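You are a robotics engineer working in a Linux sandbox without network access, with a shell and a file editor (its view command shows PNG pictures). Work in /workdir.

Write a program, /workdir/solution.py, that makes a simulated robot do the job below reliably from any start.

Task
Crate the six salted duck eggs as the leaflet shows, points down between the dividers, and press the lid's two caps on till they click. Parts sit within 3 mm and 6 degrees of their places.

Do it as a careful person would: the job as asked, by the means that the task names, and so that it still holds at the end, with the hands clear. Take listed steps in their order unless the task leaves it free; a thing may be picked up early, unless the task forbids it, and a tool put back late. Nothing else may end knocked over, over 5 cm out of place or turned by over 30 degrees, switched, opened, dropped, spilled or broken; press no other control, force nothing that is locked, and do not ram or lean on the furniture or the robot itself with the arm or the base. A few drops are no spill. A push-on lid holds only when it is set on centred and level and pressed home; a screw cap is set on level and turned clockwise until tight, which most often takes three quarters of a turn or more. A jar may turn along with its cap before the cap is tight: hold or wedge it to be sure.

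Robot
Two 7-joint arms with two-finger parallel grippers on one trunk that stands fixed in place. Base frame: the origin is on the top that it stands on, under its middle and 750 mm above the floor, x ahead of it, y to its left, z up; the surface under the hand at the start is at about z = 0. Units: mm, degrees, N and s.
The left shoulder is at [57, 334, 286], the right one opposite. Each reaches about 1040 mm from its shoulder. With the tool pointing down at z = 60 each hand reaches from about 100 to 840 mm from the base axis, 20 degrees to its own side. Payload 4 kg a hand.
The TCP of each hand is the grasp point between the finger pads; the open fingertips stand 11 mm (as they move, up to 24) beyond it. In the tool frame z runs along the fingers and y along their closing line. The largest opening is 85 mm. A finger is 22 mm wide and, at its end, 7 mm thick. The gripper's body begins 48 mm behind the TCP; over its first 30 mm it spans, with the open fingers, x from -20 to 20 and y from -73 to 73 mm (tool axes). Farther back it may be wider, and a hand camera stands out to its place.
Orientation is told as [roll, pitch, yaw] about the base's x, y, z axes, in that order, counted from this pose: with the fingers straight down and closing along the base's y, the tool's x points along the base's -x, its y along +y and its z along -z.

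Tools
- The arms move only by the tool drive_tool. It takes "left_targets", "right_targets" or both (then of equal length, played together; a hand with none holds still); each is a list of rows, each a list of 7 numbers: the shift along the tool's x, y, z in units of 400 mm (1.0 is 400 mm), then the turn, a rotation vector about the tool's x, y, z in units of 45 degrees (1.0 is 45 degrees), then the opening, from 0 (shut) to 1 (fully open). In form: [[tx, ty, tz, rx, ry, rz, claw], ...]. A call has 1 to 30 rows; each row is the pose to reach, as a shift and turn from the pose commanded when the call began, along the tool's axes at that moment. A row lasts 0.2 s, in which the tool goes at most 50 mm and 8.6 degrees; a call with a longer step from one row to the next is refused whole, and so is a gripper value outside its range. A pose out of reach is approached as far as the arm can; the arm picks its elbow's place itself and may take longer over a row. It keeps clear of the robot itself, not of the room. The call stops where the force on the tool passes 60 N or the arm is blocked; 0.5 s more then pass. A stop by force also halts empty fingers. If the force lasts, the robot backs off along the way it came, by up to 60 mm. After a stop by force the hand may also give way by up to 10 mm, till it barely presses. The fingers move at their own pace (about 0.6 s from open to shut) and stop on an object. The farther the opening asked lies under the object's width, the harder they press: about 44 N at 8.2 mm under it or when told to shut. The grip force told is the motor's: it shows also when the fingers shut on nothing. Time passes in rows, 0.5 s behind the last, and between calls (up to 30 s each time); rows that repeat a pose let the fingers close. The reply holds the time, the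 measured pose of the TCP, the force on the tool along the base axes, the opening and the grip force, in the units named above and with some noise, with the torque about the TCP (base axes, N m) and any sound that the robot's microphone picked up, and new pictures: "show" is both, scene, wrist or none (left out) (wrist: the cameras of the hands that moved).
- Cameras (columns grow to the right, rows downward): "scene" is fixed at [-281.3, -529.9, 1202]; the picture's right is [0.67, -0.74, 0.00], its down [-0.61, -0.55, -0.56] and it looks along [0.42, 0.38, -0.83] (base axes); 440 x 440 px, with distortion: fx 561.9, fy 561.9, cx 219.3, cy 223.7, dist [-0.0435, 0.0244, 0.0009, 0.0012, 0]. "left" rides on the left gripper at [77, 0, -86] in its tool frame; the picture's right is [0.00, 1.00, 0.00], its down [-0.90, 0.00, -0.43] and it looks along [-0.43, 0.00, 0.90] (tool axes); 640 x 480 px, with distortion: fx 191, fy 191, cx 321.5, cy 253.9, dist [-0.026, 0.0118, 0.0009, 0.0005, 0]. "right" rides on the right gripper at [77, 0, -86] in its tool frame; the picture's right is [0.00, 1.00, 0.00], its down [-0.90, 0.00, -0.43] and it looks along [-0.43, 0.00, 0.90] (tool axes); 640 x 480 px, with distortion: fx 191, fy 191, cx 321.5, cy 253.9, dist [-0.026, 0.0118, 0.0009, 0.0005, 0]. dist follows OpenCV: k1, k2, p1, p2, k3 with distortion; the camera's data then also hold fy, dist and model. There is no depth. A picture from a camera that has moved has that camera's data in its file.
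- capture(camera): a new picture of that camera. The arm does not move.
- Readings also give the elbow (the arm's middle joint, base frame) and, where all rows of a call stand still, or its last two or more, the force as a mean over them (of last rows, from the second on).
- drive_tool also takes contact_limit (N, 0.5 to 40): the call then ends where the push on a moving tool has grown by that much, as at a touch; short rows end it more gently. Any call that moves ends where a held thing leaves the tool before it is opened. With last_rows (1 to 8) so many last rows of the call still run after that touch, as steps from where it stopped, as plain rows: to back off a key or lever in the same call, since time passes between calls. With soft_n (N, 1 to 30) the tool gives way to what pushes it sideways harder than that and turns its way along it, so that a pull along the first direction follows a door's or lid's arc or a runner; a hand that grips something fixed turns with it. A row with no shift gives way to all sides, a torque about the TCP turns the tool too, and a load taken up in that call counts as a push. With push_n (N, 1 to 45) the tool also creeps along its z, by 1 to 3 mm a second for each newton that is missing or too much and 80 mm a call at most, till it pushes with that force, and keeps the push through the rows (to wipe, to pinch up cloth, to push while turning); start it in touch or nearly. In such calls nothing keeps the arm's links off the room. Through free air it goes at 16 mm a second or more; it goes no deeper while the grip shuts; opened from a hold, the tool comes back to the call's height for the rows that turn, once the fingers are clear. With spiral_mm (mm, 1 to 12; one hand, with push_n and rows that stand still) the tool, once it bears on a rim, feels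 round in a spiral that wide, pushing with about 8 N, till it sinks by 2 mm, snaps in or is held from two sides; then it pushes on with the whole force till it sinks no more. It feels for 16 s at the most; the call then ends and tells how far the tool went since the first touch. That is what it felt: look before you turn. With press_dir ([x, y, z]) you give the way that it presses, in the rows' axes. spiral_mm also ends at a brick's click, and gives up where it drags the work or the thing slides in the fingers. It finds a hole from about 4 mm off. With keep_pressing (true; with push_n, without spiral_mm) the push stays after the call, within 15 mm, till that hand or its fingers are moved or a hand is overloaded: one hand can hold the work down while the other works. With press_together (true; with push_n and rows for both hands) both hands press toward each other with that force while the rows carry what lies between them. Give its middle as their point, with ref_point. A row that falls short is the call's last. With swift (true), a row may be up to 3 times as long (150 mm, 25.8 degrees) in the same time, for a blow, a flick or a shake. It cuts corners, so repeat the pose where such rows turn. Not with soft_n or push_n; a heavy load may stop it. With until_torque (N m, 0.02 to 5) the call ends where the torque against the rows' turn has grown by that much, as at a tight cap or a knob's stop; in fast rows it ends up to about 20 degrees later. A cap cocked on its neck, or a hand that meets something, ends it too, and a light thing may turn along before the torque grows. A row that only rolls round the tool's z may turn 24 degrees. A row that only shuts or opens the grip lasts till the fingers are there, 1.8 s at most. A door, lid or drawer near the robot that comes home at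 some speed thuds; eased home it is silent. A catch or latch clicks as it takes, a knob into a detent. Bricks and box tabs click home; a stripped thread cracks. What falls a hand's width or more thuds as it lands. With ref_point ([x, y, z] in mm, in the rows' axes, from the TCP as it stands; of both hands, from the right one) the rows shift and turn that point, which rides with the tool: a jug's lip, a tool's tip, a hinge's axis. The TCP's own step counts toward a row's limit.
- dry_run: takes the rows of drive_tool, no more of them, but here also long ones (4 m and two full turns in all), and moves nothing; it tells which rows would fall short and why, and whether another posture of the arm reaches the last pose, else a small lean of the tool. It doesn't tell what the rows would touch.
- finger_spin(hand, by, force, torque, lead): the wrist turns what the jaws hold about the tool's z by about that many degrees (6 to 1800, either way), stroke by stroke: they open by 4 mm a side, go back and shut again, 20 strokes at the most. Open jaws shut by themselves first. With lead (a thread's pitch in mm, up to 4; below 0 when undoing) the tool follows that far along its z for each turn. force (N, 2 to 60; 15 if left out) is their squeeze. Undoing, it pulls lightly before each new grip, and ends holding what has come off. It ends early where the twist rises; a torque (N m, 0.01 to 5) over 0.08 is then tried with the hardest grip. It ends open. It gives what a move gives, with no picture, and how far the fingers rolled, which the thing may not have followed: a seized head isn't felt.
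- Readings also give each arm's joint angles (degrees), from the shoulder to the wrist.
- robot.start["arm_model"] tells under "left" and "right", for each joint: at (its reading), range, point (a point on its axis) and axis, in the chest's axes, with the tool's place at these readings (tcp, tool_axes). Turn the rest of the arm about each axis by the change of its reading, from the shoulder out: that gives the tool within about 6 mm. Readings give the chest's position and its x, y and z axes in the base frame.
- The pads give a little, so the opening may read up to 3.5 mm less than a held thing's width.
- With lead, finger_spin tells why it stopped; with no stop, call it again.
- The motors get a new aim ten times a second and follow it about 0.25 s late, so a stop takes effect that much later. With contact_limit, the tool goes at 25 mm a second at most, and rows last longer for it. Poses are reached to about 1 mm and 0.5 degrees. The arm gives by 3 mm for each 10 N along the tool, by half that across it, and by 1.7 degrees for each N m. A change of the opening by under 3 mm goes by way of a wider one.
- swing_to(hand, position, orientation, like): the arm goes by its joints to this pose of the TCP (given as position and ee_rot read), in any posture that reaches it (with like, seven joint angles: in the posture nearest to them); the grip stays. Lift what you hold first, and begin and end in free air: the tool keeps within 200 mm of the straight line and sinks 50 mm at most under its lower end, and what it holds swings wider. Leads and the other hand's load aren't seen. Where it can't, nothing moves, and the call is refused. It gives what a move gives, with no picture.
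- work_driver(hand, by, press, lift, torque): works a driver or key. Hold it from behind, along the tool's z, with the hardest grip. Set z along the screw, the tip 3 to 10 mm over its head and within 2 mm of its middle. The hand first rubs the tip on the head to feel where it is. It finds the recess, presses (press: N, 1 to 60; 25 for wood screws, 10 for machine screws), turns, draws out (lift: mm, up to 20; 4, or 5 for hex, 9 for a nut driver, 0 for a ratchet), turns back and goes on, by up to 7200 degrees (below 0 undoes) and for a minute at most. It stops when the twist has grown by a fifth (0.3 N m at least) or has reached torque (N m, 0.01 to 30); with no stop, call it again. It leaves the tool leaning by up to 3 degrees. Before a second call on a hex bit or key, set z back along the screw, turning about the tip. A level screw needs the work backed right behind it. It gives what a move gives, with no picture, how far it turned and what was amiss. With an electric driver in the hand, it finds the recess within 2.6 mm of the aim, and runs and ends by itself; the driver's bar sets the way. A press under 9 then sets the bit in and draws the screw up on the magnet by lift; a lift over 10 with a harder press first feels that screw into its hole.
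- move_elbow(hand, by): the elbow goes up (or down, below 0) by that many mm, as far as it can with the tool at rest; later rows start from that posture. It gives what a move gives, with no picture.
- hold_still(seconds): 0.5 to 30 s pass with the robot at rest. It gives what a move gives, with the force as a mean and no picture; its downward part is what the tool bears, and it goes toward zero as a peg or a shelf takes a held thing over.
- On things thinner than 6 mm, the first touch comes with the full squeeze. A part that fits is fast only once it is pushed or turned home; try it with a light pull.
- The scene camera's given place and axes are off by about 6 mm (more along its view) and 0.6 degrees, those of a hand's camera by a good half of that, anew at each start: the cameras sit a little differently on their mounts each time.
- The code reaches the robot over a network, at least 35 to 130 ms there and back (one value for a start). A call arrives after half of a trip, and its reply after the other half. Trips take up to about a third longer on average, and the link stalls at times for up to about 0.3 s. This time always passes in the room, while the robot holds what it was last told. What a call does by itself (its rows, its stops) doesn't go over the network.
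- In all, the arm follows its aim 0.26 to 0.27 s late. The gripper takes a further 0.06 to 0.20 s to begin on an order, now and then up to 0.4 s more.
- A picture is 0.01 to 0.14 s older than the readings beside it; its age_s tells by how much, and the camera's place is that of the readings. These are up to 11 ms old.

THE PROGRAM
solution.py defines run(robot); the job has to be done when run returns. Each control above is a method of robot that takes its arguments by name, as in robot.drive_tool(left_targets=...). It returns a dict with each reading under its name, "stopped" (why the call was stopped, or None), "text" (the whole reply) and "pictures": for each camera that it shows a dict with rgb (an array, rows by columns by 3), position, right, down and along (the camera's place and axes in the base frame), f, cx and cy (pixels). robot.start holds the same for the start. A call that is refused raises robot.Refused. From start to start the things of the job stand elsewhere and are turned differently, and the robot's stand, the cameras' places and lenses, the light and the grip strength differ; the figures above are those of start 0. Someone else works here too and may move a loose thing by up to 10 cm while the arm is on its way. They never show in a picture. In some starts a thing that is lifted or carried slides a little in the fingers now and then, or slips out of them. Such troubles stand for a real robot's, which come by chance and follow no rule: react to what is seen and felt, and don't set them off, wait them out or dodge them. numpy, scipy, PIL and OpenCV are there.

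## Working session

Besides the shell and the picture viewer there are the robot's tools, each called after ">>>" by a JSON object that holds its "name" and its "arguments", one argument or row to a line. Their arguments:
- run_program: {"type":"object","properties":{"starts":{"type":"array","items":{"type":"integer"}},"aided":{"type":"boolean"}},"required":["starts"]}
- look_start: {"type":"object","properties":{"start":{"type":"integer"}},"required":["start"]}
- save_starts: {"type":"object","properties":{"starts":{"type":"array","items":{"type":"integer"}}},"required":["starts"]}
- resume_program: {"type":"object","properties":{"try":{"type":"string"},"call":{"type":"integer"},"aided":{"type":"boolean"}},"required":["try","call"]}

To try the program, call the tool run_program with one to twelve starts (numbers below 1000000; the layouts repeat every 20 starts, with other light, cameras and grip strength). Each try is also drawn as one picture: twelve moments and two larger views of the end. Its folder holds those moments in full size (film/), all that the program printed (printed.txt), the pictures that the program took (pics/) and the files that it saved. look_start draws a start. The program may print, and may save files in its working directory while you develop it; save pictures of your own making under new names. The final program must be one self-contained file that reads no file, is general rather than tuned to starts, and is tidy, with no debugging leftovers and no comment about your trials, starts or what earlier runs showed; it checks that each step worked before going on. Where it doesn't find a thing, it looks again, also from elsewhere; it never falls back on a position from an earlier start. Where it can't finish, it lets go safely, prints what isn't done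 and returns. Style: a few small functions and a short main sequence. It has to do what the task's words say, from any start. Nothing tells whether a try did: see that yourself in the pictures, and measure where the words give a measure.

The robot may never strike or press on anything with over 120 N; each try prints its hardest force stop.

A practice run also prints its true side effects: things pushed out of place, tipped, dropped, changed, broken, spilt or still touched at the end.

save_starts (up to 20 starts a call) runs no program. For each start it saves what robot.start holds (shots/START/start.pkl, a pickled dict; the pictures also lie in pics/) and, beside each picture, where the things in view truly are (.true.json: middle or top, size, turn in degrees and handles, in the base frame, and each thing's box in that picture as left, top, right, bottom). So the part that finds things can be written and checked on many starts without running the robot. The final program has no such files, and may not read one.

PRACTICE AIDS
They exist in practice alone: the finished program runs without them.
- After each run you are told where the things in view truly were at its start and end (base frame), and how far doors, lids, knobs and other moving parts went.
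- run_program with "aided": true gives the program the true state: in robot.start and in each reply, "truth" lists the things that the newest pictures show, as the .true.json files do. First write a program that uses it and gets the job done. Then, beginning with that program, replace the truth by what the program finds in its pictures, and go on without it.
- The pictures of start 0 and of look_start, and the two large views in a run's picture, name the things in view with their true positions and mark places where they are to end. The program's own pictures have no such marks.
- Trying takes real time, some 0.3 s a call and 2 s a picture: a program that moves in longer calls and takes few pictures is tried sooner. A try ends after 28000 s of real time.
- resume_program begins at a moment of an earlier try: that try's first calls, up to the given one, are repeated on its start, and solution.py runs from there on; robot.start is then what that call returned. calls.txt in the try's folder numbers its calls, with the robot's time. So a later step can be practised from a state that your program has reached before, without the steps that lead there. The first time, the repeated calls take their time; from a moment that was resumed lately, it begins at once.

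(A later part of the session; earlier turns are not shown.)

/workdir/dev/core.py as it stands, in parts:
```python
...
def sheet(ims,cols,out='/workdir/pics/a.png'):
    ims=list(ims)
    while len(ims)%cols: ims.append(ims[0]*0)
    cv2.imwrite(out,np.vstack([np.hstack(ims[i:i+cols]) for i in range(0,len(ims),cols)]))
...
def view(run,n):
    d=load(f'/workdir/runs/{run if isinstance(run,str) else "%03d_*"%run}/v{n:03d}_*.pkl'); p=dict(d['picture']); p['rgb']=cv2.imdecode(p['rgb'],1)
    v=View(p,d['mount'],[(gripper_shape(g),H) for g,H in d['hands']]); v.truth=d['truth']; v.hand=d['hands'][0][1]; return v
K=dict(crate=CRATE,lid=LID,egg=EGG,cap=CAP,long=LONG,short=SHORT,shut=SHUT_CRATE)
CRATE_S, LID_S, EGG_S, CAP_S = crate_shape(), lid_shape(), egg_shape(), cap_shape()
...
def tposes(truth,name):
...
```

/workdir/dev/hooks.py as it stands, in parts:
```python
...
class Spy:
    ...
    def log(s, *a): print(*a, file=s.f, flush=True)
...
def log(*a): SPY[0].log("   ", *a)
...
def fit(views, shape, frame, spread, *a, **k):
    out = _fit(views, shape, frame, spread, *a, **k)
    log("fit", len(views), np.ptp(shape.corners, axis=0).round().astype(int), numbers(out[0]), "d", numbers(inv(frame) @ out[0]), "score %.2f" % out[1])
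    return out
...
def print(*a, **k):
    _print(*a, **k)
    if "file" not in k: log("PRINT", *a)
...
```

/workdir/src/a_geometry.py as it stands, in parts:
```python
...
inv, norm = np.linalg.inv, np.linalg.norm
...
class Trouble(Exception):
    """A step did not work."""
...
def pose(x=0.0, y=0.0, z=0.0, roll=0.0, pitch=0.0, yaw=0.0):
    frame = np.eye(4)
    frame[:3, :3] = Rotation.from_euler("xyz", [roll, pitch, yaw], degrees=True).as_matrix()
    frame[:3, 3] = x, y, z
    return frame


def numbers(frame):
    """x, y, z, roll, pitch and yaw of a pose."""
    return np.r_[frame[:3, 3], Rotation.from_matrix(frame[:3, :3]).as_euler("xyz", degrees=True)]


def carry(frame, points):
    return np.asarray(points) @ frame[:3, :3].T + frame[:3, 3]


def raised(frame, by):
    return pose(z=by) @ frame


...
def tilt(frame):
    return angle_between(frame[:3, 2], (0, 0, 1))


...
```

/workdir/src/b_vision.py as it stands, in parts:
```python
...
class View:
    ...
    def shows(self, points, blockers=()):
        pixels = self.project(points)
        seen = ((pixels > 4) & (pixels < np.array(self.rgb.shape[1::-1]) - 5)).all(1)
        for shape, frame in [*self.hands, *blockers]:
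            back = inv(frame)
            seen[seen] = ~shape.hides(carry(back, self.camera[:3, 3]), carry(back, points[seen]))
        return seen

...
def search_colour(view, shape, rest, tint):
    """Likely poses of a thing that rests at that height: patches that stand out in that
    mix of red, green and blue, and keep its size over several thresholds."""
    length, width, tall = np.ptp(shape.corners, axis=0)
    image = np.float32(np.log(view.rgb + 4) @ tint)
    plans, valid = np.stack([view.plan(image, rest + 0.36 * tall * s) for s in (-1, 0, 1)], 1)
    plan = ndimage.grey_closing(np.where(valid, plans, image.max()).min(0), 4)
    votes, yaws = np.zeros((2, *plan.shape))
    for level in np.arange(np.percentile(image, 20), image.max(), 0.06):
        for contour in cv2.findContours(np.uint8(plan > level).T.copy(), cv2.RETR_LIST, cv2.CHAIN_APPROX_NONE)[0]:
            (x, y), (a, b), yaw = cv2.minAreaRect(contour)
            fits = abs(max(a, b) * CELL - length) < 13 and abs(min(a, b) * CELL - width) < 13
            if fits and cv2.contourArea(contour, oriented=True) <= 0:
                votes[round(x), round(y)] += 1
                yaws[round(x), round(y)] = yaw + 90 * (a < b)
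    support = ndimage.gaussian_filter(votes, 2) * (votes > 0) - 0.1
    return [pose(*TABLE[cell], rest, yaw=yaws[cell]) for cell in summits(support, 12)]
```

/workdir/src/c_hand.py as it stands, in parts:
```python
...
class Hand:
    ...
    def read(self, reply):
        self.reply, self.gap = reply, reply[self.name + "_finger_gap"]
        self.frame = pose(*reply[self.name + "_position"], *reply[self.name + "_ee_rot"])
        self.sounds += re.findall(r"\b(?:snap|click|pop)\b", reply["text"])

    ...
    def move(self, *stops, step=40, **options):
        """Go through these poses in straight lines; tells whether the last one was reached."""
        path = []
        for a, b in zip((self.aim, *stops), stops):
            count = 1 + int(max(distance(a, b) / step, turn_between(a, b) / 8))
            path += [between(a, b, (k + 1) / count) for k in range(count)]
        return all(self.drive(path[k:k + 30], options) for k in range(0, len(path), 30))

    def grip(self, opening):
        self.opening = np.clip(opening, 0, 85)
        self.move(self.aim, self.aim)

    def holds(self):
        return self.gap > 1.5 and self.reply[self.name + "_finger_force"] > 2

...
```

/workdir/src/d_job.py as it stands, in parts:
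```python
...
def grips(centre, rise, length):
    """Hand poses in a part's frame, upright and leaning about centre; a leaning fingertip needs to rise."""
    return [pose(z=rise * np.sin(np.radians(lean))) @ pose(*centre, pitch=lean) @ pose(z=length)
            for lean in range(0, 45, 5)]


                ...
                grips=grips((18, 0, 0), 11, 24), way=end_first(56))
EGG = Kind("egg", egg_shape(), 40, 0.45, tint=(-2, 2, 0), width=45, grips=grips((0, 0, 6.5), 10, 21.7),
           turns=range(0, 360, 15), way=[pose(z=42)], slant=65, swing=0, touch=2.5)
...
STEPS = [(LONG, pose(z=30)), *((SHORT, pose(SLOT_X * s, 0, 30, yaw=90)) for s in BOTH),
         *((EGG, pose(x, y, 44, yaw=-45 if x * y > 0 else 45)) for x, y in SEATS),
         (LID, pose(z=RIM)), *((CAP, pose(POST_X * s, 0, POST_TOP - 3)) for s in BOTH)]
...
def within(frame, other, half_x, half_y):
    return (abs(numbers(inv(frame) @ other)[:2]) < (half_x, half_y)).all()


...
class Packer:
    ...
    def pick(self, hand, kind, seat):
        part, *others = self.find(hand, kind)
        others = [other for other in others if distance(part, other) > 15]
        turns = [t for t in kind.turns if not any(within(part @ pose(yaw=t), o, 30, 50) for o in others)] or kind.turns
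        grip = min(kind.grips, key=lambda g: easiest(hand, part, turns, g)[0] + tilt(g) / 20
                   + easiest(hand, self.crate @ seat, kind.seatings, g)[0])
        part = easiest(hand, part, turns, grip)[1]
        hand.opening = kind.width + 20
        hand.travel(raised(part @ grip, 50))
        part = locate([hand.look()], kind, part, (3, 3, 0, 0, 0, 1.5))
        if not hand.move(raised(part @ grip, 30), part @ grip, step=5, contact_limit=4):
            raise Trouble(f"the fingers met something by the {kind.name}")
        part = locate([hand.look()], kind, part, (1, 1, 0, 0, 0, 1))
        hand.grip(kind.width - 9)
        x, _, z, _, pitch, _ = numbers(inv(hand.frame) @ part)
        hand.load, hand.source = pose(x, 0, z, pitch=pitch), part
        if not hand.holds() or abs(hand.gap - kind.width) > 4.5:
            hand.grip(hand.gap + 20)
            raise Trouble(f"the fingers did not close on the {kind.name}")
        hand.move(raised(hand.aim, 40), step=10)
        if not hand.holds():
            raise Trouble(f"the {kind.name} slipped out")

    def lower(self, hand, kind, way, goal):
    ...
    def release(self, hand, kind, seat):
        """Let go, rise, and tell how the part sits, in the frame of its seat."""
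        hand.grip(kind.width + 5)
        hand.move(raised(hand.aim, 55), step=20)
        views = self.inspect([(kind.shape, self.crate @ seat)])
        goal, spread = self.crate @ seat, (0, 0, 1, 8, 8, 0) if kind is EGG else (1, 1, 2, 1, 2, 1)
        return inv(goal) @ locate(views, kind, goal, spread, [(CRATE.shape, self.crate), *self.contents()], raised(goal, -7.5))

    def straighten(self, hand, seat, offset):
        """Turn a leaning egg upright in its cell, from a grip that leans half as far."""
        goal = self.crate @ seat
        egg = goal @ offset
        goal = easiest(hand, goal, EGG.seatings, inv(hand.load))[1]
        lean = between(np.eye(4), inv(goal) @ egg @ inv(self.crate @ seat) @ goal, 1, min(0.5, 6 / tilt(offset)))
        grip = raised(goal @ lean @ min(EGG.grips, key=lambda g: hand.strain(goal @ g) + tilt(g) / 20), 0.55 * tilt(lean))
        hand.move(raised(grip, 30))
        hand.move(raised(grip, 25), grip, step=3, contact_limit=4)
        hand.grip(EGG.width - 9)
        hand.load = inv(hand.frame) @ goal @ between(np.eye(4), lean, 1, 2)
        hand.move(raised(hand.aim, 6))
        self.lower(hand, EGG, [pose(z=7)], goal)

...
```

>>> {"name": "run_program", "arguments": {
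  "starts": [10,11,4,5,7,12],
  "aided": true
}}

```text
start 10: the program ran to its end; ended at 430 s after 261 calls; force stops 0; side effects: none; picture: runs/016_start10/film.png
truly, at the start (base frame, mm): egg crate middle [269.0, 26.0, 51.0], turned 9.0 degrees; salted duck egg middle [225.0, 358.0, 40.0], turned -92.0 degrees; salted duck egg middle [221.0, 258.0, 40.0], turned -92.0 degrees; salted duck egg middle [310.0, 355.0, 40.0], turned -92.0 degrees; salted duck egg middle [306.0, 255.0, 40.0], turned -92.0 degrees; salted duck egg middle [395.0, 352.0, 40.0], turned -92.0 degrees; salted duck egg middle [391.0, 252.0, 40.0], turned -92.0 degrees; long divider middle [230.0, -265.0, 29.0], turned -98.0 degrees; short divider middle [178.0, -232.0, 29.0], turned -8.0 degrees; short divider middle [161.0, -362.0, 29.0], turned -8.0 degrees; slatted lid middle [368.0, -324.0, 43.0], turned -98.0 degrees; post cap middle [208.0, -388.0, 18.0], turned -98.0 degrees; post cap middle [249.0, -419.0, 18.0], turned -98.0 degrees; egg crate leaflet middle [596.0, 3.0, 133.0], turned -91.0 degrees; egg board middle [323.0, 304.0, 15.0], turned -92.0 degrees; crate parts board middle [299.0, -314.0, 15.0], turned -98.0 degrees
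truly, at the end (base frame, mm): egg crate middle [268.0, 26.0, 51.0], turned 9.0 degrees; salted duck egg middle [225.0, 358.0, 40.0], turned -92.0 degrees; salted duck egg middle [221.0, 258.0, 40.0], turned -92.0 degrees; salted duck egg middle [272.0, -3.0, 44.0], turned -99.0 degrees; salted duck egg middle [263.0, 55.0, 43.0], turned -84.0 degrees; salted duck egg middle [321.0, 64.0, 44.0], turned -129.0 degrees; salted duck egg middle [329.0, 5.0, 43.0], turned 159.0 degrees; long divider middle [268.0, 26.0, 30.0], turned 9.0 degrees; short divider middle [296.0, 30.0, 30.0], turned -172.0 degrees; short divider middle [239.0, 21.0, 30.0], turned 8.0 degrees; slatted lid middle [368.0, -324.0, 43.0], turned -98.0 degrees; post cap middle [208.0, -388.0, 18.0], turned -98.0 degrees; post cap middle [249.0, -419.0, 18.0], turned -98.0 degrees; egg board middle [323.0, 305.0, 15.0], turned -92.0 degrees; crate parts board middle [298.0, -314.0, 15.0], turned -98.0 degrees; egg crate leaflet middle [596.0, 3.0, 133.0], turned -91.0 degrees
Trying again: no egg is to be seen
Trying again: no egg is to be seen
Trying again: no egg is to be seen
Trying again: no egg is to be seen
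Trying again: no egg is to be seen
Stopped: no egg is to be seen. Not done: egg, egg, lid, cap, cap

start 11: the program ran to its end; ended at 475 s after 269 calls; force stops 0; side effects: none; picture: runs/016_start11/film.png
truly, at the start (base frame, mm): egg crate middle [236.0, 51.0, 51.0], turned -90.0 degrees; salted duck egg middle [219.0, 378.0, 40.0], turned -88.0 degrees; salted duck egg middle [223.0, 278.0, 40.0], turned -88.0 degrees; salted duck egg middle [304.0, 381.0, 40.0], turned -88.0 degrees; salted duck egg middle [308.0, 281.0, 40.0], turned -88.0 degrees; salted duck egg middle [389.0, 384.0, 40.0], turned -88.0 degrees; salted duck egg middle [393.0, 284.0, 40.0], turned -88.0 degrees; long divider middle [239.0, -196.0, 29.0], turned -88.0 degrees; short divider middle [183.0, -172.0, 29.0], turned 2.0 degrees; short divider middle [188.0, -304.0, 29.0], turned 2.0 degrees; slatted lid middle [386.0, -230.0, 43.0], turned -88.0 degrees; post cap middle [239.0, -321.0, 18.0], turned -88.0 degrees; post cap middle [293.0, -315.0, 18.0], turned 129.0 degrees; crate parts board middle [316.0, -233.0, 15.0], turned -88.0 degrees; egg board middle [321.0, 332.0, 15.0], turned -88.0 degrees; egg crate leaflet middle [598.0, 72.0, 133.0], turned -90.0 degrees
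truly, at the end (base frame, mm): egg crate middle [234.0, 51.0, 51.0], turned -90.0 degrees; salted duck egg middle [219.0, 378.0, 40.0], turned -88.0 degrees; salted duck egg middle [223.0, 278.0, 40.0], turned -88.0 degrees; salted duck egg middle [433.0, 156.0, 22.0], turned -139.0 degrees; salted duck egg middle [204.0, 51.0, 43.0], turned 2.0 degrees; salted duck egg middle [204.0, 109.0, 43.0], turned 120.0 degrees; salted duck egg middle [263.0, 107.0, 44.0], turned -122.0 degrees; long divider middle [234.0, 51.0, 30.0], turned 90.0 degrees; short divider middle [233.0, 22.0, 30.0], turned 90.0 degrees; short divider middle [234.0, 80.0, 30.0], turned 90.0 degrees; slatted lid middle [385.0, -230.0, 43.0], turned -88.0 degrees; post cap middle [239.0, -321.0, 18.0], turned -88.0 degrees; post cap middle [293.0, -315.0, 18.0], turned 129.0 degrees; egg board middle [321.0, 332.0, 15.0], turned -88.0 degrees; crate parts board middle [315.0, -233.0, 15.0], turned -88.0 degrees; egg crate leaflet middle [598.0, 72.0, 133.0], turned -90.0 degrees
Trying again: the egg slipped out
Trying again: the left hand was stopped on its way
Trying again: the egg is not where it was expected
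Trying again: the left hand was stopped on its way
Trying again: no egg is to be seen
Trying again: the egg is not where it was expected
Trying again: the egg is not where it was expected
Trying again: the egg is not where it was expected
Stopped: the egg is not where it was expected. Not done: egg, egg, egg, lid, cap, cap

start 4: the program ran to its end; ended at 457 s after 285 calls; force stops 0; side effects: none; picture: runs/016_start4/film.png
truly, at the start (base frame, mm): egg crate middle [330.0, 1.0, 51.0], turned -100.0 degrees; salted duck egg middle [261.0, 359.0, 40.0], turned -93.0 degrees; salted duck egg middle [256.0, 260.0, 40.0], turned -93.0 degrees; salted duck egg middle [346.0, 355.0, 40.0], turned -93.0 degrees; salted duck egg middle [341.0, 255.0, 40.0], turned -93.0 degrees; salted duck egg middle [431.0, 350.0, 40.0], turned -93.0 degrees; salted duck egg middle [426.0, 251.0, 40.0], turned -93.0 degrees; long divider middle [281.0, -265.0, 29.0], turned -96.0 degrees; short divider middle [229.0, -233.0, 29.0], turned -6.0 degrees; short divider middle [214.0, -365.0, 29.0], turned -6.0 degrees; slatted lid middle [421.0, -321.0, 43.0], turned -96.0 degrees; post cap middle [262.0, -389.0, 18.0], turned -96.0 degrees; post cap middle [304.0, -419.0, 18.0], turned -96.0 degrees; crate parts board middle [351.0, -313.0, 15.0], turned -96.0 degrees; egg crate leaflet middle [646.0, 9.0, 133.0], turned -90.0 degrees; egg board middle [359.0, 304.0, 15.0], turned -93.0 degrees
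truly, at the end (base frame, mm): egg crate middle [329.0, -1.0, 51.0], turned -100.0 degrees; salted duck egg middle [261.0, 359.0, 40.0], turned -93.0 degrees; salted duck egg middle [290.0, -53.0, 44.0], turned 2.0 degrees; salted duck egg middle [368.0, 51.0, 44.0], turned -152.0 degrees; salted duck egg middle [309.0, 61.0, 43.0], turned -43.0 degrees; salted duck egg middle [358.0, -6.0, 44.0], turned -152.0 degrees; salted duck egg middle [300.0, 4.0, 43.0], turned -133.0 degrees; long divider middle [329.0, -1.0, 30.0], turned 80.0 degrees; short divider middle [334.0, 27.0, 30.0], turned 80.0 degrees; short divider middle [324.0, -30.0, 30.0], turned -100.0 degrees; slatted lid middle [420.0, -321.0, 43.0], turned -96.0 degrees; post cap middle [262.0, -389.0, 18.0], turned -96.0 degrees; post cap middle [304.0, -419.0, 18.0], turned -96.0 degrees; egg board middle [358.0, 304.0, 15.0], turned -93.0 degrees; crate parts board middle [350.0, -313.0, 15.0], turned -96.0 degrees; egg crate leaflet middle [646.0, 9.0, 133.0], turned -90.0 degrees
Trying again: no egg is to be seen
Trying again: no egg is to be seen
Trying again: no egg is to be seen
Trying again: no egg is to be seen
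Trying again: no egg is to be seen
Stopped: no egg is to be seen. Not done: egg, lid, cap, cap

start 5: the program ran to its end; ended at 444 s after 268 calls; force stops 0; side effects: none; picture: runs/016_start5/film.png
truly, at the start (base frame, mm): egg crate middle [291.0, 125.0, 51.0], turned -73.0 degrees; salted duck egg middle [230.0, 465.0, 40.0], turned -90.0 degrees; salted duck egg middle [230.0, 365.0, 40.0], turned -90.0 degrees; salted duck egg middle [315.0, 465.0, 40.0], turned -90.0 degrees; salted duck egg middle [315.0, 365.0, 40.0], turned -90.0 degrees; salted duck egg middle [400.0, 465.0, 40.0], turned -90.0 degrees; salted duck egg middle [400.0, 365.0, 40.0], turned -90.0 degrees; long divider middle [243.0, -123.0, 29.0], turned -89.0 degrees; short divider middle [188.0, -97.0, 29.0], turned 1.0 degrees; short divider middle [190.0, -229.0, 29.0], turned 1.0 degrees; slatted lid middle [389.0, -160.0, 43.0], turned -89.0 degrees; post cap middle [240.0, -248.0, 18.0], turned -89.0 degrees; post cap middle [299.0, -278.0, 18.0], turned -156.0 degrees; crate parts board middle [319.0, -161.0, 15.0], turned -89.0 degrees; egg crate leaflet middle [595.0, 159.0, 133.0], turned -90.0 degrees; egg board middle [330.0, 415.0, 15.0], turned -90.0 degrees
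truly, at the end (base frame, mm): egg crate middle [291.0, 124.0, 51.0], turned -73.0 degrees; salted duck egg middle [230.0, 465.0, 40.0], turned -90.0 degrees; salted duck egg middle [230.0, 365.0, 40.0], turned -90.0 degrees; salted duck egg middle [319.0, 132.0, 44.0], turned -148.0 degrees; salted duck egg middle [302.0, 188.0, 43.0], turned -133.0 degrees; salted duck egg middle [263.0, 115.0, 43.0], turned -133.0 degrees; salted duck egg middle [245.0, 170.0, 44.0], turned -27.0 degrees; long divider middle [291.0, 124.0, 30.0], turned -73.0 degrees; short divider middle [299.0, 96.0, 30.0], turned 107.0 degrees; short divider middle [283.0, 152.0, 30.0], turned 108.0 degrees; slatted lid middle [389.0, -160.0, 43.0], turned -89.0 degrees; post cap middle [241.0, -248.0, 18.0], turned -89.0 degrees; post cap middle [299.0, -278.0, 18.0], turned -156.0 degrees; egg board middle [330.0, 416.0, 15.0], turned -90.0 degrees; crate parts board middle [319.0, -161.0, 15.0], turned -89.0 degrees; egg crate leaflet middle [595.0, 159.0, 133.0], turned -90.0 degrees
Trying again: no egg is to be seen
Trying again: no egg is to be seen
Trying again: no egg is to be seen
Trying again: no egg is to be seen
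Trying again: no egg is to be seen
Stopped: no egg is to be seen. Not done: egg, egg, lid, cap, cap

start 7: the program ran to its end; ended at 475 s after 299 calls; force stops 0; side effects: none; picture: runs/016_start7/film.png
truly, at the start (base frame, mm): egg crate middle [291.0, 10.0, 51.0], turned -73.0 degrees; salted duck egg middle [268.0, 314.0, 40.0], turned -88.0 degrees; salted duck egg middle [273.0, 214.0, 40.0], turned -88.0 degrees; salted duck egg middle [353.0, 317.0, 40.0], turned -88.0 degrees; salted duck egg middle [357.0, 217.0, 40.0], turned -88.0 degrees; salted duck egg middle [438.0, 321.0, 40.0], turned -88.0 degrees; salted duck egg middle [442.0, 221.0, 40.0], turned -88.0 degrees; long divider middle [305.0, -255.0, 29.0], turned -90.0 degrees; short divider middle [250.0, -229.0, 29.0], turned 0.0 degrees; short divider middle [250.0, -361.0, 29.0], turned 0.0 degrees; slatted lid middle [450.0, -295.0, 43.0], turned -90.0 degrees; post cap middle [300.0, -380.0, 18.0], turned -90.0 degrees; post cap middle [345.0, -405.0, 18.0], turned -90.0 degrees; egg crate leaflet middle [650.0, 21.0, 133.0], turned -90.0 degrees; egg board middle [370.0, 268.0, 15.0], turned -88.0 degrees; crate parts board middle [380.0, -295.0, 15.0], turned -90.0 degrees
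truly, at the end (base frame, mm): egg crate middle [291.0, 10.0, 51.0], turned -72.0 degrees; salted duck egg middle [268.0, 313.0, 40.0], turned -88.0 degrees; salted duck egg middle [280.0, -54.0, 43.0], turned 50.0 degrees; salted duck egg middle [245.0, 56.0, 44.0], turned 155.0 degrees; salted duck egg middle [301.0, 74.0, 43.0], turned -100.0 degrees; salted duck egg middle [319.0, 19.0, 44.0], turned -115.0 degrees; salted duck egg middle [263.0, 1.0, 43.0], turned -102.0 degrees; long divider middle [291.0, 10.0, 30.0], turned 108.0 degrees; short divider middle [299.0, -18.0, 30.0], turned 108.0 degrees; short divider middle [282.0, 37.0, 30.0], turned -72.0 degrees; slatted lid middle [449.0, -295.0, 43.0], turned -90.0 degrees; post cap middle [299.0, -380.0, 18.0], turned -90.0 degrees; post cap middle [345.0, -405.0, 18.0], turned -90.0 degrees; crate parts board middle [379.0, -295.0, 15.0], turned -90.0 degrees; egg board middle [370.0, 268.0, 15.0], turned -88.0 degrees; egg crate leaflet middle [650.0, 21.0, 133.0], turned -90.0 degrees
Trying again: no egg is to be seen
Trying again: no egg is to be seen
Trying again: no egg is to be seen
Trying again: no egg is to be seen
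Trying again: no egg is to be seen
Stopped: no egg is to be seen. Not done: egg, lid, cap, cap

start 12: the program ran to its end; ended at 647 s after 343 calls; force stops 0; side effects: none; picture: runs/016_start12/film.png
truly, at the start (base frame, mm): egg crate middle [273.0, -49.0, 51.0], turned 21.0 degrees; salted duck egg middle [276.0, 271.0, 40.0], turned -89.0 degrees; salted duck egg middle [278.0, 171.0, 40.0], turned -89.0 degrees; salted duck egg middle [361.0, 273.0, 40.0], turned -89.0 degrees; salted duck egg middle [363.0, 173.0, 40.0], turned -89.0 degrees; salted duck egg middle [446.0, 274.0, 40.0], turned -89.0 degrees; salted duck egg middle [448.0, 174.0, 40.0], turned -89.0 degrees; long divider middle [298.0, -321.0, 29.0], turned -90.0 degrees; short divider middle [243.0, -295.0, 29.0], turned 0.0 degrees; short divider middle [243.0, -427.0, 29.0], turned 0.0 degrees; slatted lid middle [443.0, -361.0, 43.0], turned -90.0 degrees; post cap middle [293.0, -446.0, 18.0], turned -90.0 degrees; post cap middle [338.0, -471.0, 18.0], turned -90.0 degrees; crate parts board middle [373.0, -361.0, 15.0], turned -90.0 degrees; egg board middle [377.0, 223.0, 15.0], turned -89.0 degrees; egg crate leaflet middle [646.0, -41.0, 133.0], turned -90.0 degrees
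truly, at the end (base frame, mm): egg crate middle [278.0, -50.0, 51.0], turned 22.0 degrees; salted duck egg middle [236.0, -99.0, 44.0], turned 39.0 degrees; salted duck egg middle [213.0, -44.0, 44.0], turned -171.0 degrees; salted duck egg middle [320.0, 0.0, 43.0], turned -98.0 degrees; salted duck egg middle [343.0, -54.0, 44.0], turned -170.0 degrees; salted duck egg middle [289.0, -76.0, 43.0], turned 174.0 degrees; salted duck egg middle [267.0, -22.0, 43.0], turned 173.0 degrees; long divider middle [278.0, -49.0, 30.0], turned -158.0 degrees; short divider middle [304.0, -38.0, 30.0], turned 22.0 degrees; short divider middle [250.0, -60.0, 30.0], turned 22.0 degrees; slatted lid middle [278.0, -49.0, 76.0], turned 22.0 degrees; post cap middle [369.0, -12.0, 98.0], turned -144.0 degrees; post cap middle [187.0, -87.0, 98.0], turned 6.0 degrees; crate parts board middle [374.0, -361.0, 15.0], turned -90.0 degrees; egg board middle [378.0, 224.0, 15.0], turned -89.0 degrees; egg crate leaflet middle [646.0, -41.0, 133.0], turned -90.0 degrees
Trying again: the lid slipped out
Trying again: the right hand was stopped on its way
Trying again: the lid is not where it was expected
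The crate is packed and both caps have clicked.
```

```bash
cd /workdir && dev/S 16
```

```text
016_start10 | j1 68 j4 137 j7 153 sw1 | j1 95 j4 142 j7 174 sw1 | tilts 2.0/1 1.2/0 1.1/0 0.8/0 | low 0.1 0.7 0.6 1.2 -0.8 -0.5 0.6
   @210 Trying again: no egg is to be seen
   @220 Trying again: no egg is to be seen
   @230 Trying again: no egg is to be seen
   @240 Trying again: no egg is to be seen
   @250 Trying again: no egg is to be seen
   @260 Stopped: no egg is to be seen. Not done: egg, egg, lid, cap, cap
016_start11 | j1 70 j4 138 j7 155 sw2 | j1 98 j4 140 j7 175 sw1 | tilts 1.4/0 4.1/1 0.6/3 8.0/6 3.6/5 2.3/2 | low 0.6 0.2 0.5 -0.1 0.6 1.2 2.1 1.1 0.4
   @167 Trying again: the egg slipped out
   168 drive l 317.6  [309.6, 282.5, 109.5] [0.0, 4.7, 44.9]  g 35.9 0.1 j [5, 15, 0, 134, -6, 32, 134] stopped in row 1 (left hand): the held thing left the tool
   @168 Trying again: the left hand was stopped on its way
   @183 Trying again: the egg is not where it was expected
   236 drive l 428.9  [273.7, 126.4, 175.1] [0.0, 4.9, 118.2]  g 35.0 0.0 j [63, 6, 24, 128, -6, 41, 27] stopped in row 13 (left hand): the held thing left the tool
   @236 Trying again: the left hand was stopped on its way
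   @248 Trying again: no egg is to be seen
   @253 Trying again: the egg is not where it was expected
   @258 Trying again: the egg is not where it was expected
   @263 Trying again: the egg is not where it was expected
   @268 Stopped: the egg is not where it was expected. Not done: egg, egg, egg, lid, cap, cap
016_start12 | j1 98 j4 137 j7 159 sw2 | j1 66 j4 143 j7 176 sw1 | tilts 1.8/2 1.5/2 0.9/1 3.3/3 2.0/1 0.8/1 | low 0.2 0.3 -0.9 1.0 -0.4 -0.7 -0.3 -1.1 -0.4 0.2 0.5 -0.5
   @262 Trying again: the lid slipped out
   263 drive r 502.8  [443.8, -360.8, 120.9] [-0.3, -0.2, 90.3]  g 5.9 0.0 j [2, 24, 9, 114, -6, 41, -78] stopped in row 1 (right hand): the held thing left the tool
   @263 Trying again: the right hand was stopped on its way
   @268 Trying again: the lid is not where it was expected
016_start4 | j1 75 j4 137 j7 149 sw2 | j1 76 j4 138 j7 171 sw2 | tilts 1.9/1 1.5/0 2.4/1 1.1/0 1.1/1 | low 0.9 0.9 0.9 -0.7 -0.5 -1.6 -0.4 -0.1
   @234 Trying again: no egg is to be seen
   @244 Trying again: no egg is to be seen
   @254 Trying again: no egg is to be seen
   @264 Trying again: no egg is to be seen
   @274 Trying again: no egg is to be seen
   @284 Stopped: no egg is to be seen. Not done: egg, lid, cap, cap
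016_start5 | j1 69 j4 140 j7 130 sw2 | j1 75 j4 140 j7 170 sw1 | tilts 0.3/0 0.9/1 2.2/2 1.8/1 | low 0.3 1.3 0.8 0.2 -0.2 -0.2 0.4
   @217 Trying again: no egg is to be seen
   @227 Trying again: no egg is to be seen
   @237 Trying again: no egg is to be seen
   @247 Trying again: no egg is to be seen
   @257 Trying again: no egg is to be seen
   @267 Stopped: no egg is to be seen. Not done: egg, egg, lid, cap, cap
016_start7 | j1 79 j4 138 j7 153 sw2 | j1 127 j4 139 j7 161 sw2 | tilts 0.9/0 2.1/3 3.5/1 0.8/3 3.2/0 0.3/0 | low 0.6 0.6 0.7 -0.1 0.4 -0.7 -1.7 -0.6 -1.0
   @248 Trying again: no egg is to be seen
   @258 Trying again: no egg is to be seen
   @268 Trying again: no egg is to be seen
   @278 Trying again: no egg is to be seen
   @288 Trying again: no egg is to be seen
   @298 Stopped: no egg is to be seen. Not done: egg, lid, cap, cap
```

```bash
cd /workdir && cat > dev/t4.py <<'E'
exec(open('/workdir/dev/core.py').read())
ims=[]
for s,n,c in (('016_start10',202,(260,300)),('016_start10',210,(260,300)),('016_start7',240,(290,300))):
    v=view(s,n); tall=62
    image = np.float32(np.log(v.rgb + 4) @ (-2,2,0))
    plan, valid = np.min([v.plan(image, 40 + 0.36 * tall * s) for s in (-1, 0, 1)], axis=0)
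    g=np.uint8(np.clip((plan-np.median(image))*130+110,0,255)); im=np.dstack([g,g,np.where(valid>0,g,255)])
    i,j=int((c[0]-60)/2.5),int((c[1]+600)/2.5)
    ims.append(np.vstack([cv2.resize(im[i-70:i+70,j-70:j+70][::-1,::-1],None,fx=3,fy=3,interpolation=cv2.INTER_NEAREST),v.picture['rgb'][:320,110:530,::-1]]))
    print([numbers(g)[:2] for g in search_colour(v,EGG_S,40,(-2,2,0))])
sheet(ims,3)
E
python3 dev/t4.py; W=130 dev/L 016_start10 201 210 | grep fit; sed -n '/^22[4-9] /,/^237 /p' runs/016_start11/log.txt | sed -E 's/ j \[[^]]*\]//' | cut -c1-150 | grep -v capture | tail -22
```

```text
[]
[]
225 drive r 406.2  [378.2, -329.0, 200.1] [-0.2, 0.3, 179.9] F [-0.8, 0.5, 0.3] g 10.0 0.1
226 drive l 409.2  [302.7, 291.2, 227.0] [0.1, -11.8, 179.9] F [0.2, -0.2, 0.7] g 50.0 0.1
    fit 1 [45 45 62] [303.5 381.8  40.    0.    0.   90. ] d [1.8 1.5 0.  0.  0.  0. ] score 0.67
    fit 1 [45 45 62] [261.2 107.7  40.    0.    0.  142.4] d [ 0.7 -2.9  0.   0.   0.   0. ] score 0.50
    fit 1 [45 45 62] [391.2 287.8  40.    0.    0.   90. ] d [2.8 3.8 0.  0.  0.  0. ] score 0.43
228 drive l 413.8  [303.4, 384.0, 161.2] [-0.1, 5.0, 60.0] F [0.0, 0.0, 0.7] g 64.8 0.1
229 drive l 416.2 {'contact_limit': 6} [305.0, 384.0, 119.5] [0.0, 5.1, 59.9] F [1.3, -0.1, -0.2] g 64.8 0.0
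    fit 1 [45 45 62] [304.  381.1  40.    0.    0.   60. ] d [-0.3 -0.8  0.   0.   0.  -0. ] score 0.80
231 drive l 419.4 {'contact_limit': 4} [304.6, 382.6, 69.9] [0.0, 5.0, 59.9] F [-0.2, 0.5, -0.4] g 64.8 0.1
    fit 1 [45 45 62] [304.1 381.6  40.    0.    0.   60. ] d [0.4 0.2 0.  0.  0.  0. ] score 0.69
233 drive l 421.1  [304.7, 382.6, 70.2] [0.0, 5.0, 59.9] F [0.5, 0.2, 0.1] g 44.5 22.4
      INHAND salted duck egg [  0.9  -0.2 -30.2] 0
234 drive l 422.7  [305.1, 381.9, 109.9] [-0.1, 5.0, 59.9] F [0.2, 0.5, -0.1] g 44.5 21.5
      TRUE salted duck egg (304.0, 381.0, 80.0) 0 0 
      INHAND salted duck egg [  1.3   0.6 -29.9] 0
235 drive r 425.5  [263.0, -196.8, 235.8] [-16.9, 6.3, -161.1] F [0.3, 1.4, -0.9] g 10.0 0.0
      TRUE salted duck egg (304.0, 381.0, 79.0) 0 0 
236 drive l 428.9  [273.7, 126.4, 175.1] [0.0, 4.9, 118.2] F [-1.2, 0.4, -0.2] g 35.0 0.0 stopped in row 13 (left hand): the held thing left the tool;
      TRUE salted duck egg (376.0, 194.0, 26.0) 115 0 MOVED@236
      TRUE salted duck egg (263.0, 107.0, 44.0) 9 0 
    PRINT Trying again: the left hand was stopped on its way
237 drive r 431.1  [378.3, -329.3, 199.5] [0.0, 0.0, 179.8] F [0.3, 0.7, -0.3] g 10.0 0.1Traceback (most recent call last):
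  File "/workdir/dev/t4.py", line 4, in <module>
    v=view(s,n); tall=62
  File "<string>", line 22, in view
  File "<string>", line 3, in load
IndexError: list index out of range
```

View /workdir/pics/a.png

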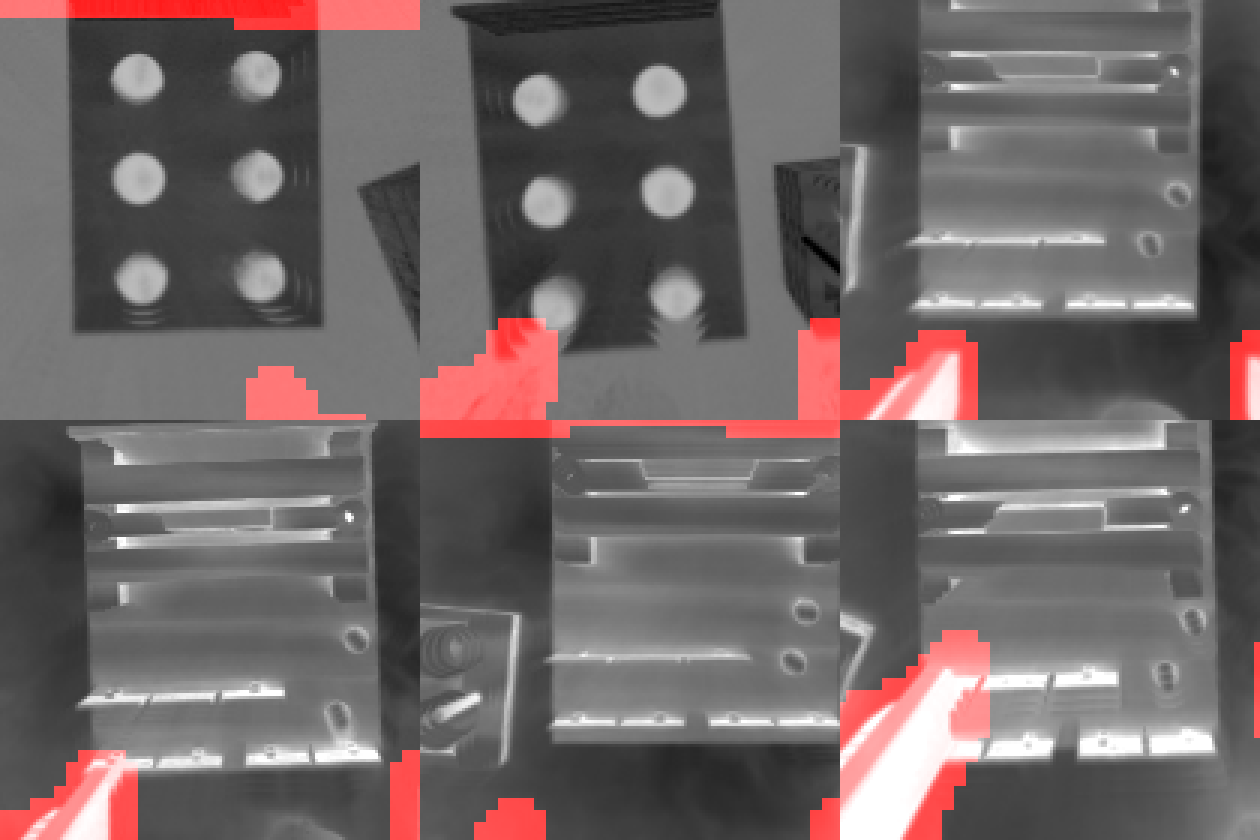

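```bash
cd /workdir && sed -i "s/('016_start7',240,(290,300))/('016_start7',242,(290,300))/" dev/t4.py; ls runs/016_start7 | tail -32 | tr '\n' ' '; ls runs/016_start7 | wc -l; du -sh runs/016_start7; sed -i "s/('016_start7',242,(290,300))/('016_start5',209,(260,400))/" dev/t4.py; python3 dev/t4.py; df -h /workdir | tail -1
```

```text
v235_left.pkl v236_right.pkl v239_left.pkl v241_left.pkl v243_left.pkl v246_left.pkl v248_left.pkl v250_left.pkl v252_left.pkl v254_left.pkl v256_left.pkl v258_left.pkl v260_left.pkl v262_left.pkl v264_left.pkl v266_left.pkl v268_left.pkl v270_left.pkl v272_left.pkl v274_left.pkl v276_left.pkl v278_left.pkl v280_left.pkl v282_left.pkl v284_left.pkl v286_left.pkl v288_left.pkl v290_left.pkl v292_left.pkl v294_left.pkl v296_left.pkl v298_left.pkl 107
76M	runs/016_start7
[]
[]
[array([315. , 127.5])]
/dev/vda        252G  2.9G   79G   4% /
```

View /workdir/pics/a.png

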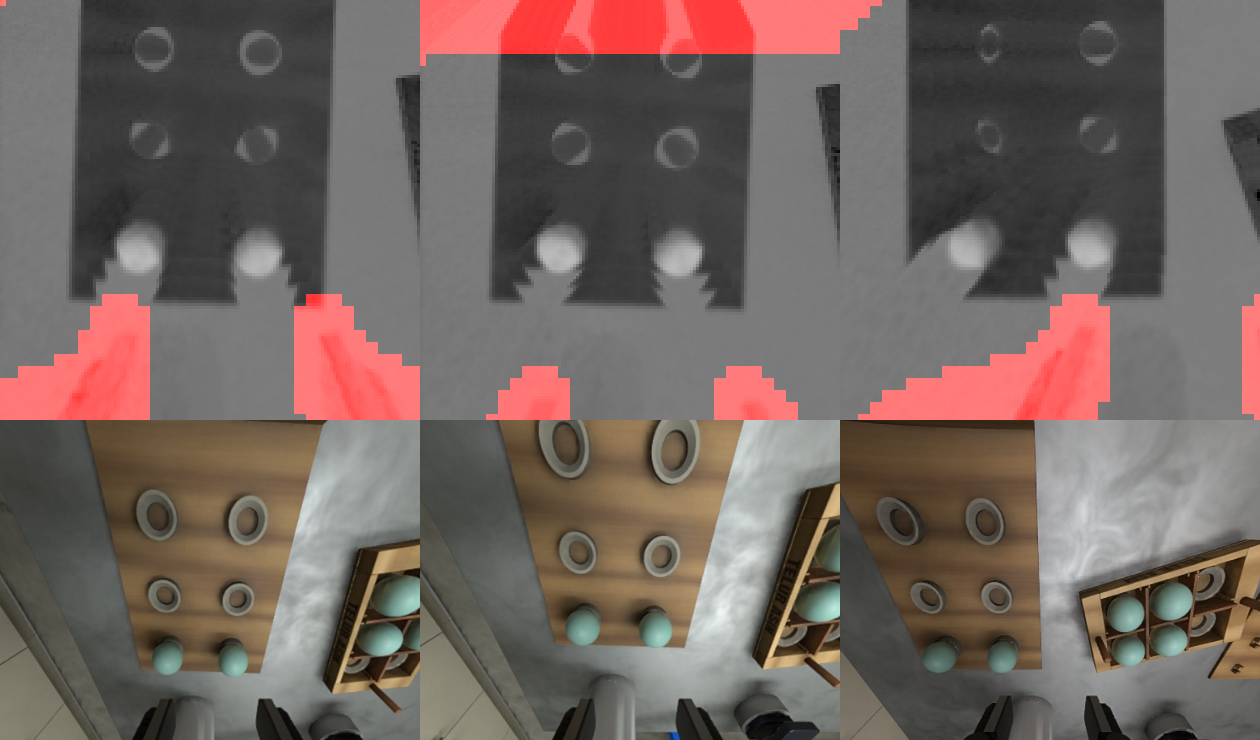

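```bash
cd /workdir && cat > dev/slips.py <<'E'
import sys,re,glob,numpy as np
for f in sorted(glob.glob(f'/workdir/runs/{sys.argv[1]}_*/log.txt')):
    prev=None; o=[]; z0=None; kind=''; last=None; was=False; k=0
    for l in open(f):
        if '=====' in l: kind=l.split()[1]
        m=re.match(r'(\d+) drive (.) \S+ (\{.*\})? ?(\[[^]]*\]).* g (\S+) (\S+)',l)
        if m:
            h=m.group(2)
            if (h=='l')!=(kind in('egg','salted')): continue
            z=eval(m.group(4))[2]; holds=float(m.group(5))>1.5 and float(m.group(6))>2; last=m; k+=1
            if holds and not was: z0=z; k=0; prev=None; g0=float(m.group(5))
            if was and not holds and float(m.group(5))<g0: o.append('OUT %s@%s(call+%d,dz%.0f)'%(kind,m.group(1),k,z-z0))
            was=holds
        if 'INHAND' in l and was:
            v=np.array(re.search(r'\[(.*)\]',l).group(1).split(),float)
            if prev is not None and 'push_n' not in last.group(0) and np.linalg.norm(v-prev)>1.7 and z-z0>12: o.append('slide %s@%s(+%d) %.1f'%(kind,last.group(1),k,np.linalg.norm(v-prev)))
            prev=v
    if o: print(f.split('/')[3],'; '.join(o))
E
python3 dev/slips.py '0*'
```

```text
008_start0 OUT @72(call+1,dz30)
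011_start1 slide salted@121(+1) 2.2; slide salted@179(+2) 2.3
011_start3 slide short@45(+3) 2.7; OUT salted@158(call+2,dz106)
012_start10 slide short@50(+5) 4.4; slide short@62(+2) 33.5
012_start11 slide long@27(+2) 2.9; slide short@68(+3) 6.4; slide salted@145(+5) 8.8; slide salted@146(+6) 3.4; OUT salted@162(call+1,dz13); OUT salted@181(call+1,dz19); OUT salted@196(call+1,dz15)
012_start5 OUT salted@141(call+1,dz10); OUT salted@162(call+1,dz30); OUT salted@183(call+1,dz11)
012_start7 slide short@75(+2) 3.4
012_start9 slide salted@122(+2) 2.6
014_start9 slide egg@112(+4) 4.2; slide egg@126(+12) 2.3; OUT egg@145(call+22,dz136)
015_start9 slide long@34(+2) 4.8; slide cap@307(+3) 1.9
016_start11 OUT egg@167(call+1,dz40); OUT egg@236(call+2,dz105)
016_start12 slide egg@184(+3) 2.6; slide egg@239(+2) 2.9; OUT lid@262(call+1,dz41)
016_start4 slide long@35(+2) 2.7
```

```bash
cd /workdir && W=140 dev/L 016_start12 262 274 | grep -E "fit|TRUE|PRINT" | head -24; python3 - <<'E'
import re,glob,numpy as np
R={}
for f in sorted(glob.glob('/workdir/runs/01[56]_*/log.txt')):
    k=-1
    for l in open(f):
        if '===== egg' in l: k+=1
        if 'RESULT egg' in l and int(l.split()[-1])<=1:
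            v=np.array(re.search(r'\[(.*?)\]',l).group(1).split(),float); R.setdefault(k,[]).append(v[2:5].tolist())
for k in sorted(R): print(k,R[k])
E
```

```text
      TRUE slatted lid (445.0, -361.0, 43.0) 0 -90.0 
    PRINT Trying again: the lid slipped out
    PRINT Trying again: the right hand was stopped on its way
    fit 1 [220 129  73] [ 409.9 -360.9    8.     0.     0.   -89.2] d [ 0.9 -2.6  0.   0.   0.   0.8] score 0.24
    fit 1 [220 129  73] [ 445.9 -360.3    8.     0.     0.   -89.3] d [0.3 0.9 0.  0.  0.  0.7] score 0.80
    fit 1 [220 129  73] [ 409.7 -344.1    8.     0.     0.   -89.3] d [-0.9 -2.8  0.   0.   0.   0.7] score 0.22
    fit 1 [220 129  73] [ 410.3 -382.3    8.     0.     0.   -89.2] d [-0.2 -2.2  0.   0.   0.   0.8] score 0.21
      TRUE slatted lid (423.0, -383.0, 43.0) 0 -91.0 MOVED@267
    fit 1 [220 129  73] [ 449.7 -360.5    8.     0.     0.    89.8] d [-0.3 -3.8  0.   0.   0.  -0.9] score 0.35
    PRINT Trying again: the lid is not where it was expected
    fit 1 [220 129  73] [ 424.3 -382.     8.     0.     0.   -90.2] d [-0.5 -0.7  0.   0.   0.  -0.2] score 0.80
    fit 1 [220 129  73] [ 398.4 -381.6    8.     0.     0.   -90.2] d [-0.9 -1.6  0.   0.   0.  -0.2] score 0.32
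    fit 1 [220 129  73] [ 398.2 -403.6    8.     0.     0.   -90.2] d [ 1.1  0.7  0.   0.   0.  -0.2] score 0.27
    fit 1 [220 129  73] [ 410.1 -381.     8.     0.     0.   -98.5] d [-1.2 -2.6  0.   0.   0.  -1. ] score 0.21
    fit 1 [220 129  73] [ 423.4 -383.     8.     0.     0.    89.8] d [-0.9  0.9  0.   0.   0.   0. ] score 0.73
0 [[0.5, 1.0, -1.8], [-0.8, -0.8, 1.1], [-0.5, 0.0, -1.9], [-0.2, 0.2, -0.3], [-0.2, -0.8, 0.2]]
1 [[-0.5, -1.1, 0.4], [0.5, 1.3, 3.9], [-0.8, 1.3, 0.7], [-1.0, 0.0, 0.9]]
2 [[0.1, -0.5, 1.9], [-0.1, -0.8, 0.6], [-0.7, -0.9, 0.3], [-2.4, -0.5, -2.4], [-2.0, 1.1, -3.4]]
3 [[-1.2, -0.6, -1.2], [0.4, -0.7, 0.4], [-0.8, -0.6, -0.9], [-0.2, -1.2, 1.3], [-1.5, -1.0, -3.0]]
4 [[-0.3, -1.4, 1.4], [-0.2, -0.6, 0.9], [-0.9, 0.1, -0.3]]
5 [[-0.2, -0.6, 1.5], [-1.3, 0.8, 0.3]]
```

```bash
cd /workdir && cat > dev/t7.py <<'E'
exec(open('/workdir/dev/core.py').read())
import re,sys
D=[]
for f in sorted(glob.glob(f'/workdir/runs/{sys.argv[1]}_*/log.txt')):
    k=-1; caps=[]
    for l in open(f):
        if '===== egg' in l: k+=1
        if ' capture ' in l: caps.append(int(l.split()[0]))
        if 'fit 2 [220 130 101]' in l: c=np.array(re.findall(r'\[(.*?)\]',l)[1].split(),float)
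        if 'RESULT egg' in l: D.append((f.split('/')[3],caps[-2:],k,c,int(l.split()[-1])))
out=[]
for run,ns,k,c,t in D:
    vs=[view(run,n) for n in ns]; crate=pose(*c)
    bl=[(kd.shape,crate@s) for kd,s in STEPS[:4+k]]
    crate=fit(vs,CRATE_S,crate,(1,1,0,0,0,1),bl)[0]
    goal=crate@STEPS[3+k][1]; row=[t]
    for use,z,sz in ((vs,0,1),(vs,0,0),(vs,-.5,0),(vs,-1,0),(vs[:1],-.7,0),(vs[1:],-.7,0)):
        g=raised(goal,z)
        f,sc,_=fit(use,EGG_S,g,(0,0,sz,8,8,0),[(CRATE_S,crate)]+bl[:-1],raised(g,-7.5)); row.append(tilt(f))
    out.append(row)
out=np.array(out); up=out[:,0]<=1
print(len(out),up.sum(),'rms',np.sqrt((out[up]**2).mean(0)),'max',out[up].max(0)); print(out[~up].round(1).T)
E
python3 dev/t7.py '01[56]'
```

```text
38 24 rms [0.68 1.85 2.07 1.39 1.3  1.56 2.38] max [1.   4.11 4.07 2.4  2.22 2.26 4.58]
[[2.  3.  2.  2.  3.  6.  5.  2.  2.  2.  3.  2.  3.  3. ]
 [0.2 4.5 0.5 2.7 0.6 8.1 3.7 2.3 1.7 1.7 3.3 2.2 2.1 0.5]
 [0.9 4.7 0.3 2.  0.4 7.2 4.  1.2 4.5 1.5 2.9 4.3 4.5 4.9]
 [0.4 3.5 1.3 2.8 1.7 6.8 5.1 1.2 3.1 1.7 3.1 3.3 3.3 3.8]
 [0.4 2.4 2.3 3.8 2.9 6.2 6.2 2.2 2.3 2.  3.4 2.3 2.2 2.6]
 [0.3 4.2 0.4 3.  2.1 5.8 5.7 1.6 2.8 2.8 3.8 4.  4.  5.3]
 [0.4 1.2 4.3 4.  3.4 7.6 5.7 2.5 5.5 0.4 2.5 1.2 2.6 3.2]]
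```

```bash
cd /workdir && python3 - <<'E'
s=open('src/b_vision.py').read()
s=s.replace("np.arange(np.percentile(image, 20), image.max(), 0.06)","np.arange(np.percentile(plans[valid > 0], 70) + 0.15, image.max(), 0.06)")
s=s.replace("plans, valid = np.stack([view.plan(image, rest + 0.36 * tall * s)","plans, valid = np.stack([view.plan(image, rest + min(0.36 * tall, 15) * s)")
open('src/b_vision.py','w').write(s)
s=open('src/d_job.py').read()
s=s.replace("tint=(-2, 2, 0), width=45, grips=grips((0, 0, 6.5), 10, 21.7)","tint=(-5, 5, 0), width=45, grips=grips((0, 0, 1.5), 10, 21.7)")
s=s.replace("pose(x, y, 44, yaw","pose(x, y, 43.2, yaw").replace("(0, 0, 1, 8, 8, 0)","(0, 0, 0, 8, 8, 0)").replace("0.55 * tilt(lean))","5.8 + 0.55 * tilt(lean))")
s=s.replace('''        if not hand.holds() or abs(hand.gap - kind.width) > 4.5:
            hand.grip(hand.gap + 20)
            raise Trouble(f"the fingers did not close on the {kind.name}")
        hand.move(raised(hand.aim, 40), step=10)
        if not hand.holds():
            raise Trouble(f"the {kind.name} slipped out")
''','''        if not (abs(hand.gap - kind.width) < 4.5 and hand.move(raised(hand.aim, 40), step=10) and hand.holds()):
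            hand.grip(max(hand.gap, kind.width) + 20)
            raise Trouble(f"the {kind.name} is not in the fingers")
''')
open('src/d_job.py','w').write(s)
E
cat > dev/t5.py <<'E'
exec(open('/workdir/dev/core.py').read())
import sys,re
N={'egg':'salted duck egg','cap':'post cap','long':'long divider','short':'short divider'}
R={k:([],[],[]) for k in N}
for f in sorted(glob.glob(f'/workdir/runs/{sys.argv[1]}_*/log.txt')):
    kind=None; high=False; run=f.split('/')[3]
    for l in open(f):
        if '=====' in l: kind=l.split()[1]
        m=re.match(r'\d+ (drive|swing) . \S+ +(\[[^]]*\])',l)
        if m: high=abs(eval(m.group(2))[2]-230)<5
        if ' capture ' in l and high and kind in N:
            high=False; n=int(l.split()[0]); v=view(run,n); crate=tposes(v.truth,'egg crate')
            if abs(abs(numbers(v.hand)[5])-180)>2: continue
            out=lambda p: not any(within(c,p,120,75) for c in crate)
            T=[t for t in tposes(v.truth,N[kind]) if out(t)]; hit=set(); good,bad,miss=R[kind]; k=K[kind]
            for c in search_colour(v,k.shape,k.rest,k.tint):
                if not out(c): continue
                p,sc,_=fit([v],k.shape,c,(3,3,0,0,0,2)); d=[norm((p-t)[:2,3]) for t in T] or [99]
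                if min(d)<13: hit.add(np.argmin(d)); good.append((sc,min(d),norm((p-c)[:2,3])))
                else: bad.append((round(float(sc),2),run,n,*p[:2,3].round().tolist()))
            miss+=[(run[2:],n,*t[:2,3].astype(int).tolist()) for j,t in enumerate(T) if j not in hit and v.shows(carry(t,k.shape.corners*1.3)).all()]
for k,(good,bad,miss) in R.items():
    if good: print(k,len(good),'score,err,shift',np.percentile(good,[0,10,50,100],axis=0).T.round(2).tolist(),'\n  miss',len(miss),miss[:10],'\n  bad',len(bad),sorted(bad)[::-1][:6])
E
python3 dev/t5.py '01[56]'; dev/B
```

```text
egg 333 score,err,shift [[0.39, 0.62, 0.7, 0.9], [0.04, 0.32, 0.72, 10.05], [0.05, 1.12, 4.15, 9.48]] 
  miss 17 [('5_start9', 188, 266, 260), ('6_start10', 106, 221, 258), ('6_start11', 239, 433, 156), ('6_start11', 241, 223, 278), ('6_start11', 246, 219, 378), ('6_start11', 246, 433, 156), ('6_start11', 250, 433, 156), ('6_start11', 255, 433, 156), ('6_start11', 260, 433, 156), ('6_start11', 265, 433, 156)] 
  bad 0 []
cap 7 score,err,shift [[0.81, 0.82, 0.84, 0.86], [1.51, 1.52, 1.8, 1.94], [1.06, 1.07, 1.3, 3.46]] 
  miss 0 [] 
  bad 0 []
long 8 score,err,shift [[0.51, 0.52, 0.54, 0.62], [0.19, 0.37, 0.56, 0.74], [3.16, 3.61, 4.19, 5.15]] 
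  miss 0 [] 
  bad 1 [(0.3, '016_start10', 26, 350.0, -324.0)]
short 22 score,err,shift [[0.45, 0.53, 0.59, 0.68], [0.37, 0.5, 0.88, 1.6], [2.5, 3.75, 4.33, 6.22]] 
  miss 2 [('6_start10', 50, 161, -362), ('6_start10', 78, 161, -363)] 
  bad 3 [(0.66, '016_start10', 78, 379.0, -357.0), (0.42, '015_start9', 74, 439.0, -274.0), (0.35, '016_start10', 50, 369.0, -352.0)]
```

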